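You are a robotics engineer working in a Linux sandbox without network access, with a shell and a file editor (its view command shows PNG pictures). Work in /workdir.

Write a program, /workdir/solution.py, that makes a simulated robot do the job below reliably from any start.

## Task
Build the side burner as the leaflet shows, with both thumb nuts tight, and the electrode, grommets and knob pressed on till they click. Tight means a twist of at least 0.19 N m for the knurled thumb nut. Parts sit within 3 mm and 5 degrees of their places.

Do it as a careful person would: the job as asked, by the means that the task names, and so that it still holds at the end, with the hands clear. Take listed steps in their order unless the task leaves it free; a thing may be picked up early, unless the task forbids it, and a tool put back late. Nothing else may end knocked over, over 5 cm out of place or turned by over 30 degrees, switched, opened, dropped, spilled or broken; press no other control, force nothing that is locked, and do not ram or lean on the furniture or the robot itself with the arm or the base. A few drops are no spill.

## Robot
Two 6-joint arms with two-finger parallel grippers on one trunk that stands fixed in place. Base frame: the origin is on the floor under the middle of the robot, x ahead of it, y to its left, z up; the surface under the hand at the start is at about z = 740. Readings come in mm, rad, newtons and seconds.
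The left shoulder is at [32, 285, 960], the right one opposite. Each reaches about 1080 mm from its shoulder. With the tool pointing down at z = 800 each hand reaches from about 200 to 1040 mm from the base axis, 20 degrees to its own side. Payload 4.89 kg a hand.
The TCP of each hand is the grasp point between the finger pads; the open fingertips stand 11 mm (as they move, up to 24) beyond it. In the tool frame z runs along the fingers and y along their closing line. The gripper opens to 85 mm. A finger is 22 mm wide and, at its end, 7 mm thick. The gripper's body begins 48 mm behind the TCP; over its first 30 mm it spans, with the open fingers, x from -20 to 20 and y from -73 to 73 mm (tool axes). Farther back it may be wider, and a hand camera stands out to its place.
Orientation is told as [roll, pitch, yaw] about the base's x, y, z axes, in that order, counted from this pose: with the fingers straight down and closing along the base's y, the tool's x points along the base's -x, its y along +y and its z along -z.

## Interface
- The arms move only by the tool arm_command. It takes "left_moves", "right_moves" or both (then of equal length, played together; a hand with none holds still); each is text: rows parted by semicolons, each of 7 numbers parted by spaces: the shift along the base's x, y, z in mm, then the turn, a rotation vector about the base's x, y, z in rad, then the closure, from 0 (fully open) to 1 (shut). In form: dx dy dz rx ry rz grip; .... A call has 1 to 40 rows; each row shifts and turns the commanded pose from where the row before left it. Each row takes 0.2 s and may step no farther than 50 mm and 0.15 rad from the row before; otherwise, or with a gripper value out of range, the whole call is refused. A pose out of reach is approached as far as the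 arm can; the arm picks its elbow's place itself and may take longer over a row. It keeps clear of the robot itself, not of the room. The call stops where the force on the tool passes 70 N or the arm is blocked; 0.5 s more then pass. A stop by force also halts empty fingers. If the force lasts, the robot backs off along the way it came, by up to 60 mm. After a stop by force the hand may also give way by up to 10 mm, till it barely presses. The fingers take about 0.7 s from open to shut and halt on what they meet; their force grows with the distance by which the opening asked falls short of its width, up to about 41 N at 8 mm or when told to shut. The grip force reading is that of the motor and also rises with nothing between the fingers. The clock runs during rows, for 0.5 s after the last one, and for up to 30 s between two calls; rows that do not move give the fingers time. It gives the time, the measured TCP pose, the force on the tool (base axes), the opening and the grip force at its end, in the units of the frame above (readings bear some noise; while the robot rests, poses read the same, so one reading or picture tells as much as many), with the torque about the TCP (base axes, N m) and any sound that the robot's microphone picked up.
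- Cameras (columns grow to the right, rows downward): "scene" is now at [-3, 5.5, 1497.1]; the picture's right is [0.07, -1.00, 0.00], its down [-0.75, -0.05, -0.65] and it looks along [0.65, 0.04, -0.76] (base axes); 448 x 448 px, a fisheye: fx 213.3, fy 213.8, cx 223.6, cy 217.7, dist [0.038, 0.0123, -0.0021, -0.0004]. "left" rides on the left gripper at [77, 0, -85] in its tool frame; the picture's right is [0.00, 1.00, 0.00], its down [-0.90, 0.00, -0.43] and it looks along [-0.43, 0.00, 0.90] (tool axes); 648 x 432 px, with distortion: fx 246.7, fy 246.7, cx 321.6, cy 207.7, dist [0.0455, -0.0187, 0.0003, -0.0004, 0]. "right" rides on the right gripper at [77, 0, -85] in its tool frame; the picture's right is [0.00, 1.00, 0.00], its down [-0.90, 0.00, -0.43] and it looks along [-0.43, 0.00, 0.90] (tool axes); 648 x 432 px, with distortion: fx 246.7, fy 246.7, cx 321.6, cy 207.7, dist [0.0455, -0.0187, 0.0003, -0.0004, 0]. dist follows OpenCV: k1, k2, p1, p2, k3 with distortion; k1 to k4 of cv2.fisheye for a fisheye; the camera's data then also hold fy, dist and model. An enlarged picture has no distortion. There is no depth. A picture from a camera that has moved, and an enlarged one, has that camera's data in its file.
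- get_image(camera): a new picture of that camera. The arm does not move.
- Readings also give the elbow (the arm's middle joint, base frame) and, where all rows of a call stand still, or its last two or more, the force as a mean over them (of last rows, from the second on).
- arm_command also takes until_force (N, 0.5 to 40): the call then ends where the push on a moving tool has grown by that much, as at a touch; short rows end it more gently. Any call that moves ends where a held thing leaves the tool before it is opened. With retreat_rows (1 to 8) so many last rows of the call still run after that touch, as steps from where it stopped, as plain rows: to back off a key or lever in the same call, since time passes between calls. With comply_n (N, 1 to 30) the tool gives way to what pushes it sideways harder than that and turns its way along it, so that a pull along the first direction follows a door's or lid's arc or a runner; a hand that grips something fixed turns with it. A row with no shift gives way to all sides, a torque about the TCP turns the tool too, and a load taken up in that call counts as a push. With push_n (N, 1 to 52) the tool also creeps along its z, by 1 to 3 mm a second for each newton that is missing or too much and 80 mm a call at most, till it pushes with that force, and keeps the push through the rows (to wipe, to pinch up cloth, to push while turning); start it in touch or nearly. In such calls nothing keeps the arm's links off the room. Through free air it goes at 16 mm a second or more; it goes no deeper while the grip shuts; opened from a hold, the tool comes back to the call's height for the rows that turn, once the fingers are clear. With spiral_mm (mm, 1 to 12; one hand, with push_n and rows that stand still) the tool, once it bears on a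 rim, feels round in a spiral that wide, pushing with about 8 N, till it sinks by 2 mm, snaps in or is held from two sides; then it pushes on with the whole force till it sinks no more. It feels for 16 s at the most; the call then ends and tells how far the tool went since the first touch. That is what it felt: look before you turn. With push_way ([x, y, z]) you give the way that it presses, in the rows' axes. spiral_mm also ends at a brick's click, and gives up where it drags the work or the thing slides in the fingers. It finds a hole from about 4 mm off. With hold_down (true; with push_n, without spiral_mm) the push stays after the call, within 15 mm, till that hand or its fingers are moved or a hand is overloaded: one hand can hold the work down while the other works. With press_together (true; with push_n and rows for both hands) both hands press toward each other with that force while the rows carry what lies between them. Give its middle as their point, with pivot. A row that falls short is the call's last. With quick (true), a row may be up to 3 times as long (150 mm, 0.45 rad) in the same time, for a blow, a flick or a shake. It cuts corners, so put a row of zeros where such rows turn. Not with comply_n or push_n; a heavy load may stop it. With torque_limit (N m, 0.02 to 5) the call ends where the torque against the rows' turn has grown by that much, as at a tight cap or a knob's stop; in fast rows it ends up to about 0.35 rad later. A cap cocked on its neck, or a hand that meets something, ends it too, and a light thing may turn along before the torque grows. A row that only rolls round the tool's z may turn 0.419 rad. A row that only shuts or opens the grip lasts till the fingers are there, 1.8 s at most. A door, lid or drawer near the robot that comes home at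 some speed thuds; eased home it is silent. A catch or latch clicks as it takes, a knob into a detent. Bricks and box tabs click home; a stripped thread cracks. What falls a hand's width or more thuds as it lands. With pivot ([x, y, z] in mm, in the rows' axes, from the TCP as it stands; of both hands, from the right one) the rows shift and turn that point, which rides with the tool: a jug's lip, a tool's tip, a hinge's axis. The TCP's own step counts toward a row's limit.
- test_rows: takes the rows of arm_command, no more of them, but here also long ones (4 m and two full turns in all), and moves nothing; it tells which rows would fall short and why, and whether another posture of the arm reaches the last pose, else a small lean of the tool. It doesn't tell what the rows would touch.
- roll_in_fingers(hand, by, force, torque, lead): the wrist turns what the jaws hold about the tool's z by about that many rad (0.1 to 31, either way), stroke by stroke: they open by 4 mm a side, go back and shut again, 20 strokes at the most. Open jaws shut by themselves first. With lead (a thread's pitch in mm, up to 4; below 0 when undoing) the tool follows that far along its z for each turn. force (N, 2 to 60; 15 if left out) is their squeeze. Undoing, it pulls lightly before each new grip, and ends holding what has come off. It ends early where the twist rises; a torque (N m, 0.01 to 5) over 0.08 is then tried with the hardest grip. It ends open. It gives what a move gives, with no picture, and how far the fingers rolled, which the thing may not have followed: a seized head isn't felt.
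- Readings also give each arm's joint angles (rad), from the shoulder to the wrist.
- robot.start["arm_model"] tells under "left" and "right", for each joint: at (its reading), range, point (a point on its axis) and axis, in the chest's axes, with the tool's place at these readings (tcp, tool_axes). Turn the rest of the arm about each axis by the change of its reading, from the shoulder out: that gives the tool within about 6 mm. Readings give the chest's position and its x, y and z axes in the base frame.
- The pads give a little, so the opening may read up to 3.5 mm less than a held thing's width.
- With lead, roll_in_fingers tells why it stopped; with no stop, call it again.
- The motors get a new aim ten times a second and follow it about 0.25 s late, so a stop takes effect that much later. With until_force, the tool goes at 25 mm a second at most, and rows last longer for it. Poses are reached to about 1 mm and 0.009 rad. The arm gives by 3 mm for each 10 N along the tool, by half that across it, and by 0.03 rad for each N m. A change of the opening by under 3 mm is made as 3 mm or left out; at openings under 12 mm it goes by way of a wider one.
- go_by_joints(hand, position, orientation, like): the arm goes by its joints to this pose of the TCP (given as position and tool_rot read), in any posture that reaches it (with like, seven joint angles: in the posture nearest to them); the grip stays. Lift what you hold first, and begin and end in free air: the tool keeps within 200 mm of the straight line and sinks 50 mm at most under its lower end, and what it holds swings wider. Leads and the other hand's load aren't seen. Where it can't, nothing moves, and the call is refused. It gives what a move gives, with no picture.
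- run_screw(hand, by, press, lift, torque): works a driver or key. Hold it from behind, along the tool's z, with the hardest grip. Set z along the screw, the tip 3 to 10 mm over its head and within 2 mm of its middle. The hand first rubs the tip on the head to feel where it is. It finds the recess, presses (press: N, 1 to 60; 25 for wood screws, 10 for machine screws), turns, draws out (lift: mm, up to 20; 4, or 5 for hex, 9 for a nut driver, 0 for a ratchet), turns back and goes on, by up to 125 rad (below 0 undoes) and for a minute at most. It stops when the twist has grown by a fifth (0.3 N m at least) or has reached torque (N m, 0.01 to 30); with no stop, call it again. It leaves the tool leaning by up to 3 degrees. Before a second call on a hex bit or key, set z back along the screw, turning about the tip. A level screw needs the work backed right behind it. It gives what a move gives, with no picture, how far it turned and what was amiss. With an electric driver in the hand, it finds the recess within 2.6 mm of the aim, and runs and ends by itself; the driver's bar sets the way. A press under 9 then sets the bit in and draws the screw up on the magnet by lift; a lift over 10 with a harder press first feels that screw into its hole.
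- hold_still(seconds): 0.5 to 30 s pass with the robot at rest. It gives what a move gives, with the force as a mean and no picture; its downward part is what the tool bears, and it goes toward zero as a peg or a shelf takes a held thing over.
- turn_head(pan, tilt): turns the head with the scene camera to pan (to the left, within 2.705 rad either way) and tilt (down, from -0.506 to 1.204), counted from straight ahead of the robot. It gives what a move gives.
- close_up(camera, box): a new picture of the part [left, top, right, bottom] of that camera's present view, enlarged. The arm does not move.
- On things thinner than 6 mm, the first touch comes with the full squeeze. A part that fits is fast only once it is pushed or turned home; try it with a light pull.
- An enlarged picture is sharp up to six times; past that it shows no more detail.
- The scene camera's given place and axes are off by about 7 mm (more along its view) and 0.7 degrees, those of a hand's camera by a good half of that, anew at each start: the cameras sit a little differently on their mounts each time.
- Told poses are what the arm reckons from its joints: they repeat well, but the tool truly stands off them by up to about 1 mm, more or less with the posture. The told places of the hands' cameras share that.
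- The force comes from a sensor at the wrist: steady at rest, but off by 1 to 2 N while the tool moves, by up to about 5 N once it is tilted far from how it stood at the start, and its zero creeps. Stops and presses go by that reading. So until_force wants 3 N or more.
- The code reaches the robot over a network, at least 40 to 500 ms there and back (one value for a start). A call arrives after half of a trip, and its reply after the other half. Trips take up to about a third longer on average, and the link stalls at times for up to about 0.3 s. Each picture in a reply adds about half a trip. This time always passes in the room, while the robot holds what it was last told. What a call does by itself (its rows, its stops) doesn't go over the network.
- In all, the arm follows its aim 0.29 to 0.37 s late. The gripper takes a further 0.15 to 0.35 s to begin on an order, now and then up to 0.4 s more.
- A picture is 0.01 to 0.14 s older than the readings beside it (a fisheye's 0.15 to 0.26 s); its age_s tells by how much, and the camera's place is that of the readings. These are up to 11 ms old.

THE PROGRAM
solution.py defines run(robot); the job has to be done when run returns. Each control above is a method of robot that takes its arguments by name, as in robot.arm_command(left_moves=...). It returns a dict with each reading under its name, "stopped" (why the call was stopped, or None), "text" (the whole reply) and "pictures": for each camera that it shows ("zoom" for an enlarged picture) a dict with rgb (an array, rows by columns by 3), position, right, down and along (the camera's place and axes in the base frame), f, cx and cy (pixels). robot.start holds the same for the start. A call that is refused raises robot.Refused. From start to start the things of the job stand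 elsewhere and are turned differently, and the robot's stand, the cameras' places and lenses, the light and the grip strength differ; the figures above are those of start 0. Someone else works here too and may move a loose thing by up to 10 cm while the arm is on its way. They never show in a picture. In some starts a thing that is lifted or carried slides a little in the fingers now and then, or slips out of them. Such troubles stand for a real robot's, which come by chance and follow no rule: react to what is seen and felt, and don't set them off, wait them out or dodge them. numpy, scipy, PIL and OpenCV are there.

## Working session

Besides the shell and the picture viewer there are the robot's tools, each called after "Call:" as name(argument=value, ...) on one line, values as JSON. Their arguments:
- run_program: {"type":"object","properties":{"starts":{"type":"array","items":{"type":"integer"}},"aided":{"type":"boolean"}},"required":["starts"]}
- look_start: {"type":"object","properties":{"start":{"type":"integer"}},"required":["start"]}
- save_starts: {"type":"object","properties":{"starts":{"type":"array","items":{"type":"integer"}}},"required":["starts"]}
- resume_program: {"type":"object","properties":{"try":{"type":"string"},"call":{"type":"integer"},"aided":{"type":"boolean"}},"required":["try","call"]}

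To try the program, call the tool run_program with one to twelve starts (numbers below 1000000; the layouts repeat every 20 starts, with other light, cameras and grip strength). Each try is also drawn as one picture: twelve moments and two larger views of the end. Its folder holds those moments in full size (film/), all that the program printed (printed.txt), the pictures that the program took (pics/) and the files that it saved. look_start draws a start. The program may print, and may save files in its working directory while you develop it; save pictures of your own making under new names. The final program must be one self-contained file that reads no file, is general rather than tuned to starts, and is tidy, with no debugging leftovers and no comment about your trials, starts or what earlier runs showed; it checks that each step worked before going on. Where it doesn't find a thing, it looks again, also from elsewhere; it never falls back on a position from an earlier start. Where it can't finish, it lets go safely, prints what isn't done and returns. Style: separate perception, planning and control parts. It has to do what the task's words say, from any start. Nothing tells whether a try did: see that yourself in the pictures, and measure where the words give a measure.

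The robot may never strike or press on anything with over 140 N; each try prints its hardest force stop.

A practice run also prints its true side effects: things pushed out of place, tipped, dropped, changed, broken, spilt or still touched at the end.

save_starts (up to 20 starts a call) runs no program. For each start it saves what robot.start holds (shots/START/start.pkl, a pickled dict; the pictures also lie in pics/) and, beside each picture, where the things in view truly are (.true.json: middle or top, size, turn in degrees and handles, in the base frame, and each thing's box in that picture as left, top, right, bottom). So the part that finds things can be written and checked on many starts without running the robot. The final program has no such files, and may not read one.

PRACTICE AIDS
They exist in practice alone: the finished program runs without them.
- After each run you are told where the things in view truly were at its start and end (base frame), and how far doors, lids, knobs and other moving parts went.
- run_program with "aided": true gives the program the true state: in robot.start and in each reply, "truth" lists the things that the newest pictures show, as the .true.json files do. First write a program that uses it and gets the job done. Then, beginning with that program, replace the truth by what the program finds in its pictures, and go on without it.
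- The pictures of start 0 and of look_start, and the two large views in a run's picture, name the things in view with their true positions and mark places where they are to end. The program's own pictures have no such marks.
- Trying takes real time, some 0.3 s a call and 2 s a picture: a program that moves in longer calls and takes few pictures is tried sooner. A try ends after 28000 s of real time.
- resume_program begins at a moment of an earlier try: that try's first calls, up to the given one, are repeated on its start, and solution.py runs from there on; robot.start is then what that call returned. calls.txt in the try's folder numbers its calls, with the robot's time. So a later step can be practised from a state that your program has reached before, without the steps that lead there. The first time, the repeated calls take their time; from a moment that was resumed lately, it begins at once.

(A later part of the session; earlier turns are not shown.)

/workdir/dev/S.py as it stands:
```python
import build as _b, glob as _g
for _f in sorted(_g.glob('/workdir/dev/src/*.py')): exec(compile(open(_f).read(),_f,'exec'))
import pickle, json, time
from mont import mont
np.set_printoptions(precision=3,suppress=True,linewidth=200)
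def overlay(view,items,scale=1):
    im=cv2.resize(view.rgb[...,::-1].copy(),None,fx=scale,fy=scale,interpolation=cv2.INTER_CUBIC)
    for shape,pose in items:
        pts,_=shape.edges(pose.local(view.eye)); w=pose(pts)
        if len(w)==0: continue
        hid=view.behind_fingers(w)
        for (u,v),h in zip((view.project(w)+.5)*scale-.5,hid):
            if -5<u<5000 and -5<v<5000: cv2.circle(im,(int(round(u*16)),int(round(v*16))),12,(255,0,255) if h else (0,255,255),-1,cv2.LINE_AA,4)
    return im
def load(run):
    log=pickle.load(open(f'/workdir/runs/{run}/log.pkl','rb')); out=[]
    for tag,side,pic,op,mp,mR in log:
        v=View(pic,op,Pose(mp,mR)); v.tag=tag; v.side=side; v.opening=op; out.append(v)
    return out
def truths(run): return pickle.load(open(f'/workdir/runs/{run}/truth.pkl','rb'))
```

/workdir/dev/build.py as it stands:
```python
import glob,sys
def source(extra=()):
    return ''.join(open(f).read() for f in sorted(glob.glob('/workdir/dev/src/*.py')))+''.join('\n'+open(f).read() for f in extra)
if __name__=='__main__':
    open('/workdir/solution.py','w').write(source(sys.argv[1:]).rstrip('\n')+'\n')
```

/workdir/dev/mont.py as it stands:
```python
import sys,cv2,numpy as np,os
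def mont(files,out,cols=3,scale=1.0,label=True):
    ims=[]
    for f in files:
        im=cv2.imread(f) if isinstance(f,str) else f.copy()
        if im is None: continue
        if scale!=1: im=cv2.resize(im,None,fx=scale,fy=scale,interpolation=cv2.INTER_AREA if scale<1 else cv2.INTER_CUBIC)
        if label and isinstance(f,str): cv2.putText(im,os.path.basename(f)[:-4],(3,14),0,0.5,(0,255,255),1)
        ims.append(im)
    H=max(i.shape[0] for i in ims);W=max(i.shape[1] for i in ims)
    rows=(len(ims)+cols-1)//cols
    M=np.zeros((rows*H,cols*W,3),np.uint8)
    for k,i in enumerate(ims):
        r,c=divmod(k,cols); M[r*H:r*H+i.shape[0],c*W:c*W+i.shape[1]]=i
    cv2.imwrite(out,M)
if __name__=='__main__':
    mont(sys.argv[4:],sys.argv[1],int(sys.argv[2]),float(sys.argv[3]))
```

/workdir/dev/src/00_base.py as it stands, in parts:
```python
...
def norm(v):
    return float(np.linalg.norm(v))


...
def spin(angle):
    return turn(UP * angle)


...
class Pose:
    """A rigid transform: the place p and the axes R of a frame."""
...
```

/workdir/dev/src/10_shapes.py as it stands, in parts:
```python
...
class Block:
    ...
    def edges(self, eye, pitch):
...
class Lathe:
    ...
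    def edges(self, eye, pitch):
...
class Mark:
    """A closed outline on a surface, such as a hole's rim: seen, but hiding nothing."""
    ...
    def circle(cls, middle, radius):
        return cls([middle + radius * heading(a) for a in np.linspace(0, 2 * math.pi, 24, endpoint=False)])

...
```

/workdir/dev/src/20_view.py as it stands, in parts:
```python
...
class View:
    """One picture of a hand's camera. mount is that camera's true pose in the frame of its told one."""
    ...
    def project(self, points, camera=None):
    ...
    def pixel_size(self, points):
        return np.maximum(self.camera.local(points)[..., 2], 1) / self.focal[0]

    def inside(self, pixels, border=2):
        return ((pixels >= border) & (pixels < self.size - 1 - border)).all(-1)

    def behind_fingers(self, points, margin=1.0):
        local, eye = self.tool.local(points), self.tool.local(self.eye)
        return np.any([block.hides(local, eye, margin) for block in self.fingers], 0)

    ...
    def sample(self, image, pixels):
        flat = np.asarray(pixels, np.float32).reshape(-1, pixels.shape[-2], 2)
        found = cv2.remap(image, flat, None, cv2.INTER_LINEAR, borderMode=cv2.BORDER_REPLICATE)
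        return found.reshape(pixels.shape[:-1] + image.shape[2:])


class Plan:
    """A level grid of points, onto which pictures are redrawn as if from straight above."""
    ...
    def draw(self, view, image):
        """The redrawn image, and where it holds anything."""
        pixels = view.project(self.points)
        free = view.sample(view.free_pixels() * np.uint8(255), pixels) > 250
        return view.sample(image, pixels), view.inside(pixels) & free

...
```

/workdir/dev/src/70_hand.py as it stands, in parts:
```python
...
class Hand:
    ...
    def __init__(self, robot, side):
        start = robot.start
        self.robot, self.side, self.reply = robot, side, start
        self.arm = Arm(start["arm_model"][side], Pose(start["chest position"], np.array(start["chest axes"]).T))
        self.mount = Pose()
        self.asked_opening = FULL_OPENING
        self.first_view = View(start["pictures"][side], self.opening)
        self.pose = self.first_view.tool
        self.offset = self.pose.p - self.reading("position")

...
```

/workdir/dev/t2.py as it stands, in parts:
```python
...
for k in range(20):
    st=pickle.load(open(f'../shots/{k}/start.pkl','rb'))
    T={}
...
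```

Call:
run_program(starts=[18,19], aided=true)

```text
start 18: the program ran to its end; ended at 118 s after 85 calls; force stops 0; side effects: none; picture: runs/014_start18/film.png
truly, at the start (base frame, mm): side burner pan middle [677.0, -46.0, 773.0], turned -179.0 degrees; burner base middle [537.0, 249.0, 751.0], turned 174.0 degrees; brass flame ring middle [479.0, 132.0, 749.0], turned -21.0 degrees; burner cap middle [554.0, 351.0, 747.0], turned 145.0 degrees; pan support middle [763.0, 231.0, 767.0], turned 88.0 degrees; wind guard middle [750.0, -295.0, 767.0], turned -90.0 degrees; wind guard middle [750.0, -435.0, 767.0], turned -90.0 degrees; red grommet middle [462.0, -214.0, 749.0], turned 170.0 degrees; red grommet middle [518.0, -542.0, 749.0], turned 104.0 degrees; red grommet middle [523.0, -418.0, 749.0], turned -94.0 degrees; red grommet middle [873.0, -340.0, 749.0], turned 105.0 degrees; white electrode middle [811.0, -217.0, 746.0], turned 161.0 degrees; small black knob middle [600.0, -312.0, 767.0], turned -4.0 degrees; knurled thumb nut middle [565.0, -549.0, 747.0], turned 77.0 degrees; knurled thumb nut middle [831.0, -480.0, 747.0], turned -140.0 degrees; small parts board middle [605.0, -352.0, 753.0], turned -98.0 degrees
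truly, at the end (base frame, mm): side burner pan middle [677.0, -46.0, 773.0], turned -179.0 degrees; burner base middle [537.0, 249.0, 751.0], turned 174.0 degrees; brass flame ring middle [479.0, 132.0, 749.0], turned -21.0 degrees; burner cap middle [554.0, 351.0, 747.0], turned 145.0 degrees; pan support middle [763.0, 231.0, 767.0], turned 88.0 degrees; wind guard middle [750.0, -295.0, 767.0], turned -90.0 degrees; wind guard middle [750.0, -435.0, 767.0], turned -90.0 degrees; red grommet middle [462.0, -214.0, 749.0], turned 170.0 degrees; red grommet middle [518.0, -542.0, 749.0], turned 104.0 degrees; red grommet middle [523.0, -418.0, 749.0], turned -94.0 degrees; red grommet middle [873.0, -340.0, 749.0], turned 105.0 degrees; small black knob middle [600.0, -312.0, 767.0], turned -4.0 degrees; knurled thumb nut middle [565.0, -549.0, 747.0], turned 77.0 degrees; knurled thumb nut middle [831.0, -480.0, 747.0], turned -140.0 degrees; small parts board middle [605.0, -352.0, 753.0], turned -98.0 degrees; red tape gun middle [573.0, 790.0, 769.0], turned 10.0 degrees
mount [-1.04 -0.57 -4.67] [0.0012 0.0009 0.0001] [668.78 -64.38 789.95] -3.11464750339233 0.5690259122753194
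mount [-1.38 -0.05  3.06] [-0.0013 -0.0045 -0.0035] [667.23 -65.94 790.01] -3.1148419775768073 0.5969620456471366
[([963.0, -84.0, 873.0], -92.0, [420.0, 193.0, 265.0])]

start 19: the program ran to its end; ended at 130 s after 85 calls; force stops 0; side effects: none; picture: runs/014_start19/film.png
truly, at the start (base frame, mm): side burner pan middle [785.0, 47.0, 773.0], turned -87.0 degrees; burner base middle [577.0, 179.0, 751.0], turned -104.0 degrees; brass flame ring middle [699.0, 503.0, 749.0], turned -98.0 degrees; burner cap middle [883.0, 488.0, 747.0], turned -6.0 degrees; pan support middle [819.0, 299.0, 767.0], turned 85.0 degrees; wind guard middle [909.0, -197.0, 767.0], turned -175.0 degrees; wind guard middle [853.0, -459.0, 767.0], turned -92.0 degrees; red grommet middle [594.0, -192.0, 749.0], turned 115.0 degrees; red grommet middle [546.0, -132.0, 749.0], turned -52.0 degrees; red grommet middle [782.0, -212.0, 749.0], turned 83.0 degrees; red grommet middle [849.0, -295.0, 749.0], turned 10.0 degrees; white electrode middle [801.0, -361.0, 746.0], turned 58.0 degrees; small black knob middle [680.0, -408.0, 753.0], turned 80.0 degrees; knurled thumb nut middle [601.0, -13.0, 747.0], turned -79.0 degrees; knurled thumb nut middle [599.0, -77.0, 747.0], turned -94.0 degrees; small parts board middle [709.0, -261.0, 753.0], turned -90.0 degrees
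truly, at the end (base frame, mm): side burner pan middle [785.0, 47.0, 773.0], turned -87.0 degrees; burner base middle [577.0, 179.0, 751.0], turned -104.0 degrees; brass flame ring middle [699.0, 503.0, 749.0], turned -98.0 degrees; burner cap middle [883.0, 488.0, 747.0], turned -6.0 degrees; pan support middle [819.0, 299.0, 767.0], turned 85.0 degrees; wind guard middle [909.0, -197.0, 767.0], turned -175.0 degrees; wind guard middle [853.0, -459.0, 767.0], turned -92.0 degrees; red grommet middle [594.0, -192.0, 749.0], turned 115.0 degrees; red grommet middle [546.0, -132.0, 749.0], turned -52.0 degrees; red grommet middle [849.0, -295.0, 749.0], turned 10.0 degrees; white electrode middle [801.0, -361.0, 746.0], turned 58.0 degrees; small black knob middle [680.0, -408.0, 753.0], turned 80.0 degrees; knurled thumb nut middle [601.0, -13.0, 747.0], turned -79.0 degrees; knurled thumb nut middle [599.0, -77.0, 747.0], turned -94.0 degrees
mount [-2.76  0.84 -0.66] [-0.0118 -0.004  -0.0056] [804.2   40.02 790.17] -1.5097388857309562 0.533862270684193
mount [-3.59 -0.63  0.75] [ 0.001  -0.0065  0.0031] [805.63  39.14 789.96] -1.5151579377371278 0.5335857240087398
[([1048.0, 103.0, 873.0], -89.0, [420.0, 193.0, 265.0])]
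```

```bash
cd /workdir/dev; cat >> S.py <<'EOF'
import glob as _gl
def runof(k): return sorted(p.split('/')[-1] for p in _gl.glob(f'/workdir/runs/01[234]_start{k}'))[-1]
EOF
cat > t4.py <<'EOF'
from S import *
ims=[]
for k in range(20):
    for v in load(runof(k)):
        if 'nut' in v.tag:
            im=v.rgb[18:418,124:524,::-1].copy(); im=cv2.resize(im,(160,160),interpolation=cv2.INTER_AREA); cv2.putText(im,str(k),(2,14),0,.5,(0,255,255)); ims.append(im)
for k in range(20):
    for v in load(runof(k)):
        if 'electrode' in v.tag or 'knob' in v.tag:
            im=v.rgb[18:418,124:524,::-1].copy(); im=cv2.resize(im,(160,160),interpolation=cv2.INTER_AREA); cv2.putText(im,str(k),(2,14),0,.5,(0,255,255)); ims.append(im)
while len(ims)%10: ims.append(0*ims[0])
cv2.imwrite('/workdir/pics/m.png',np.vstack([np.hstack(ims[i:i+10]) for i in range(0,len(ims),10)]))
EOF
python t4.py
```

```text
(no output)
```

View /workdir/pics/m.png

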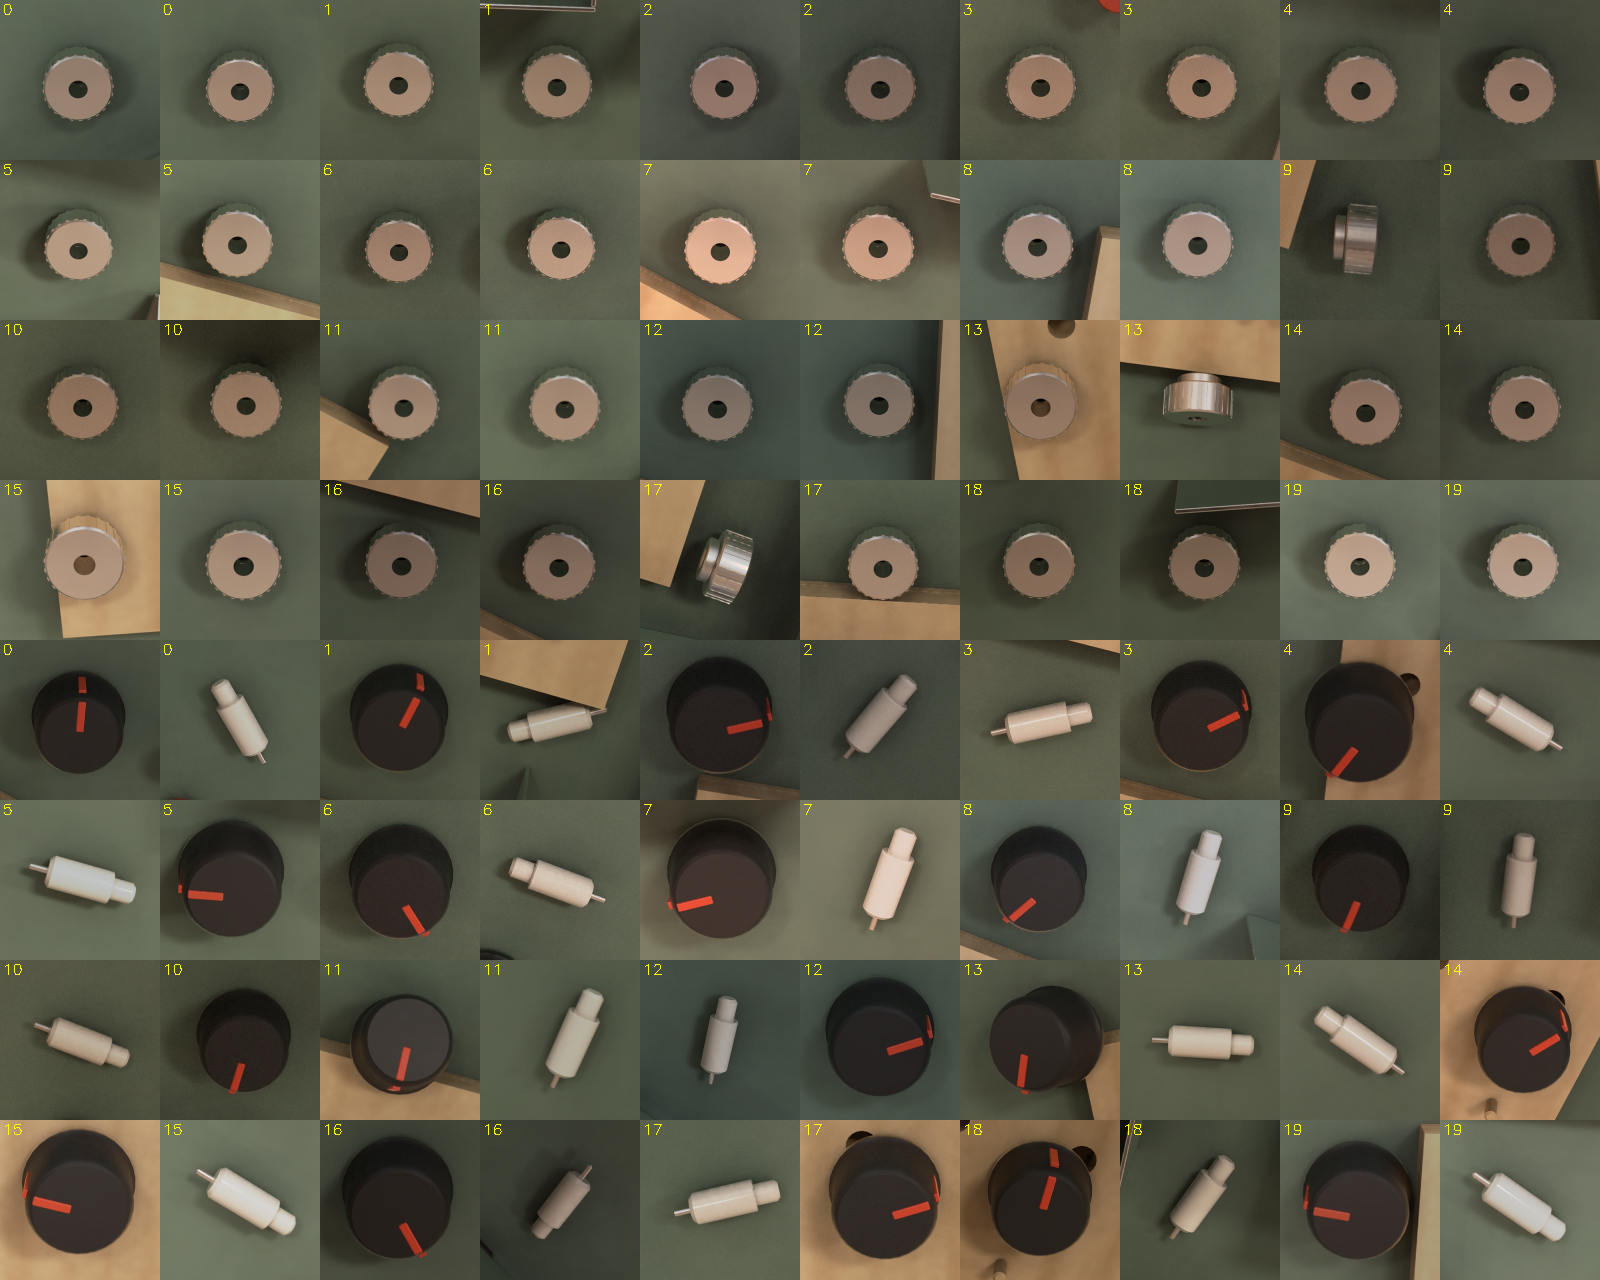

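```bash
cd /workdir/dev; cat > t5.py <<'EOF'
from S import *
import collections
def feats(v):
    L=v.logs; return np.stack([L[...,0]-L[...,1],L[...,2]-L[...,1],L.mean(2)],-1)
st=collections.defaultdict(list)
for k in range(20):
    V=load(runof(k)); T=truths(runof(k))
    for side in('left','right'):
        sur=[v for v in V if v.side==side and v.tag=='survey']
        tc=[]
        for v in sur:
            P=Plan((380,-600),(1000,600),740,8); f,ok=P.draw(v,feats(v)); f=f[ok]
            g=f[f[:,0]<np.percentile(f[:,0],50)+0.02]; tc.append(np.median(g,0))
        tc=np.array(tc); t0=np.median(tc,0)
        if k<6: print(k,side,t0,tc.std(0))
        for v,tv in zip(sur,tc):
            f=feats(v)-tv
            P=Plan((420,-550),(950,550),740,25); ff,ok=P.draw(v,f); 
            far=np.min([np.linalg.norm(P.points[...,:2]-t['centre'][:2],axis=-1)-np.hypot(*t['size'][:2])/2-t['size'][2]*1.2 for t in T],0)>5
            st['table']+=list(ff[ok&far])
            for t in T:
                n=t['name'].split()[-1]; c=np.array(t['centre']); top=c[2]+t['size'][2]/2
                r={'nut':8,'grommet':7,'knob':9,'cap':15,'ring':22,'base':23.5,'electrode':0,'board':35,'pan':40}.get(n)
                if r is None or abs(c[1])>660: continue
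                if n=='pan': top=790
                if n=='board': top=754
                if n=='electrode': top=751
                pts=np.array([[c[0]+r*np.cos(a),c[1]+r*np.sin(a),top] for a in np.arange(6)+.5])
                px=v.project(pts)
                if v.inside(px).all() and not v.behind_fingers(pts,4).any() and v.pixel_size(pts).max()<1.6:
                    st[n].append(np.median(v.sample(f,px[None])[0],0))
for n,x in st.items():
    x=np.array(x); print(n.ljust(10),len(x),*[np.percentile(x[:,i],[1,10,50,90,99]).round(2) for i in range(3)])
EOF
python t5.py
```

```text
0 left [-0.084 -0.159  4.643] [0.004 0.004 0.051]
0 right [-0.067 -0.174  4.6  ] [0.002 0.002 0.056]
1 left [-0.048 -0.197  4.511] [0.003 0.003 0.041]
1 right [-0.053 -0.197  4.448] [0.039 0.024 0.071]
2 left [-0.034 -0.128  4.522] [0.006 0.003 0.035]
2 right [-0.052 -0.148  4.43 ] [0.002 0.003 0.044]
3 left [-0.083 -0.14   4.49 ] [0.003 0.003 0.04 ]
3 right [-0.009 -0.2    4.569] [0.002 0.002 0.053]
4 left [-0.043 -0.178  4.568] [0.003 0.004 0.036]
4 right [-0.031 -0.175  4.507] [0.002 0.003 0.039]
5 left [-0.046 -0.171  4.671] [0.003 0.003 0.05 ]
5 right [-0.053 -0.182  4.62 ] [0.002 0.004 0.085]
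table      9247 [-0.02 -0.01  0.    0.03  0.17] [-0.06 -0.01  0.    0.02  0.13] [-0.13 -0.03  0.07  0.2   0.56]
ring       44 [0.32 0.36 0.41 0.42 0.43] [-0.63 -0.62 -0.59 -0.54 -0.52] [-0.27 -0.13 -0.05  0.17  0.26]
cap        52 [0.15 0.18 0.22 0.23 0.24] [0.02 0.03 0.04 0.08 0.1 ] [-1.   -0.91 -0.69 -0.58 -0.44]
grommet    211 [0.5  0.74 0.82 0.86 0.89] [-0.09 -0.07 -0.06 -0.04 -0.02] [-0.36 -0.27 -0.16 -0.05  0.01]
knob       56 [0.15 0.16 0.18 0.21 0.24] [0.05 0.07 0.1  0.11 0.12] [-0.71 -0.66 -0.59 -0.42 -0.27]
nut        125 [0.   0.16 0.22 0.24 0.24] [-0.01  0.02  0.03  0.07  0.09] [-0.12  0.26  0.39  0.47  0.57]
base       42 [0.11 0.14 0.17 0.18 0.19] [0.05 0.05 0.07 0.09 0.11] [0.11 0.16 0.28 0.48 0.64]
electrode  65 [0.04 0.08 0.13 0.16 0.19] [0.03 0.07 0.08 0.11 0.12] [0.02 0.56 0.66 0.74 0.82]
board      50 [0.19 0.24 0.26 0.28 0.28] [-0.12 -0.12 -0.11 -0.1  -0.09] [0.35 0.4  0.45 0.5  0.53]
pan        22 [0.2  0.21 0.22 0.24 0.24] [0.01 0.02 0.04 0.04 0.06] [0.25 0.3  0.41 0.48 0.57]
```

```bash
cd /workdir/dev; cat > t6.py <<'EOF'
from S import *
# leaflet face model: fit tilt/size from a few layouts
k=13
V=[v for v in load(runof(k)) if v.tag in('survey','cal')]; T=truths(runof(k))
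t=[t for t in T if t['name']=='leaflet'][0]; print(t)
P=Pose([*t['centre'][:2],740],spin(math.radians(t['yaw']+90)))
s=pickle.load(open(f'../shots/{k}/start.pkl','rb'))
V=[View(s['pictures'][x],85) for x in('left','right')]+[V[i] for i in (8,9,20,21)]
ims=[]
for v in V:
    im=v.rgb[...,::-1].copy()
    for c,col in (([(-96,-210,0),(-96,210,0),(96,210,265),(96,-210,265)],(0,255,255)),([(-96,-210,0),(-96,210,0),(96,210,0),(96,-210,0)],(255,0,255))):
        pts=Mark(c).edges(None,6)[0]
        for u,w in v.project(P(pts)): 
            if abs(u)<2000: cv2.circle(im,(int(u),int(w)),1,col,-1)
    ims.append(im)
cv2.imwrite('/workdir/pics/m.png',np.vstack([np.hstack(ims[i:i+2]) for i in (0,2,4)]))
EOF
python t6.py
```

```text
{'name': 'leaflet', 'centre': [966.0, -37.0, 873.0], 'size': [420.0, 193.0, 265.0], 'yaw': -78.0, 'tilt': 0, 'foot_top_z': [740.0, 1005.0]}
```

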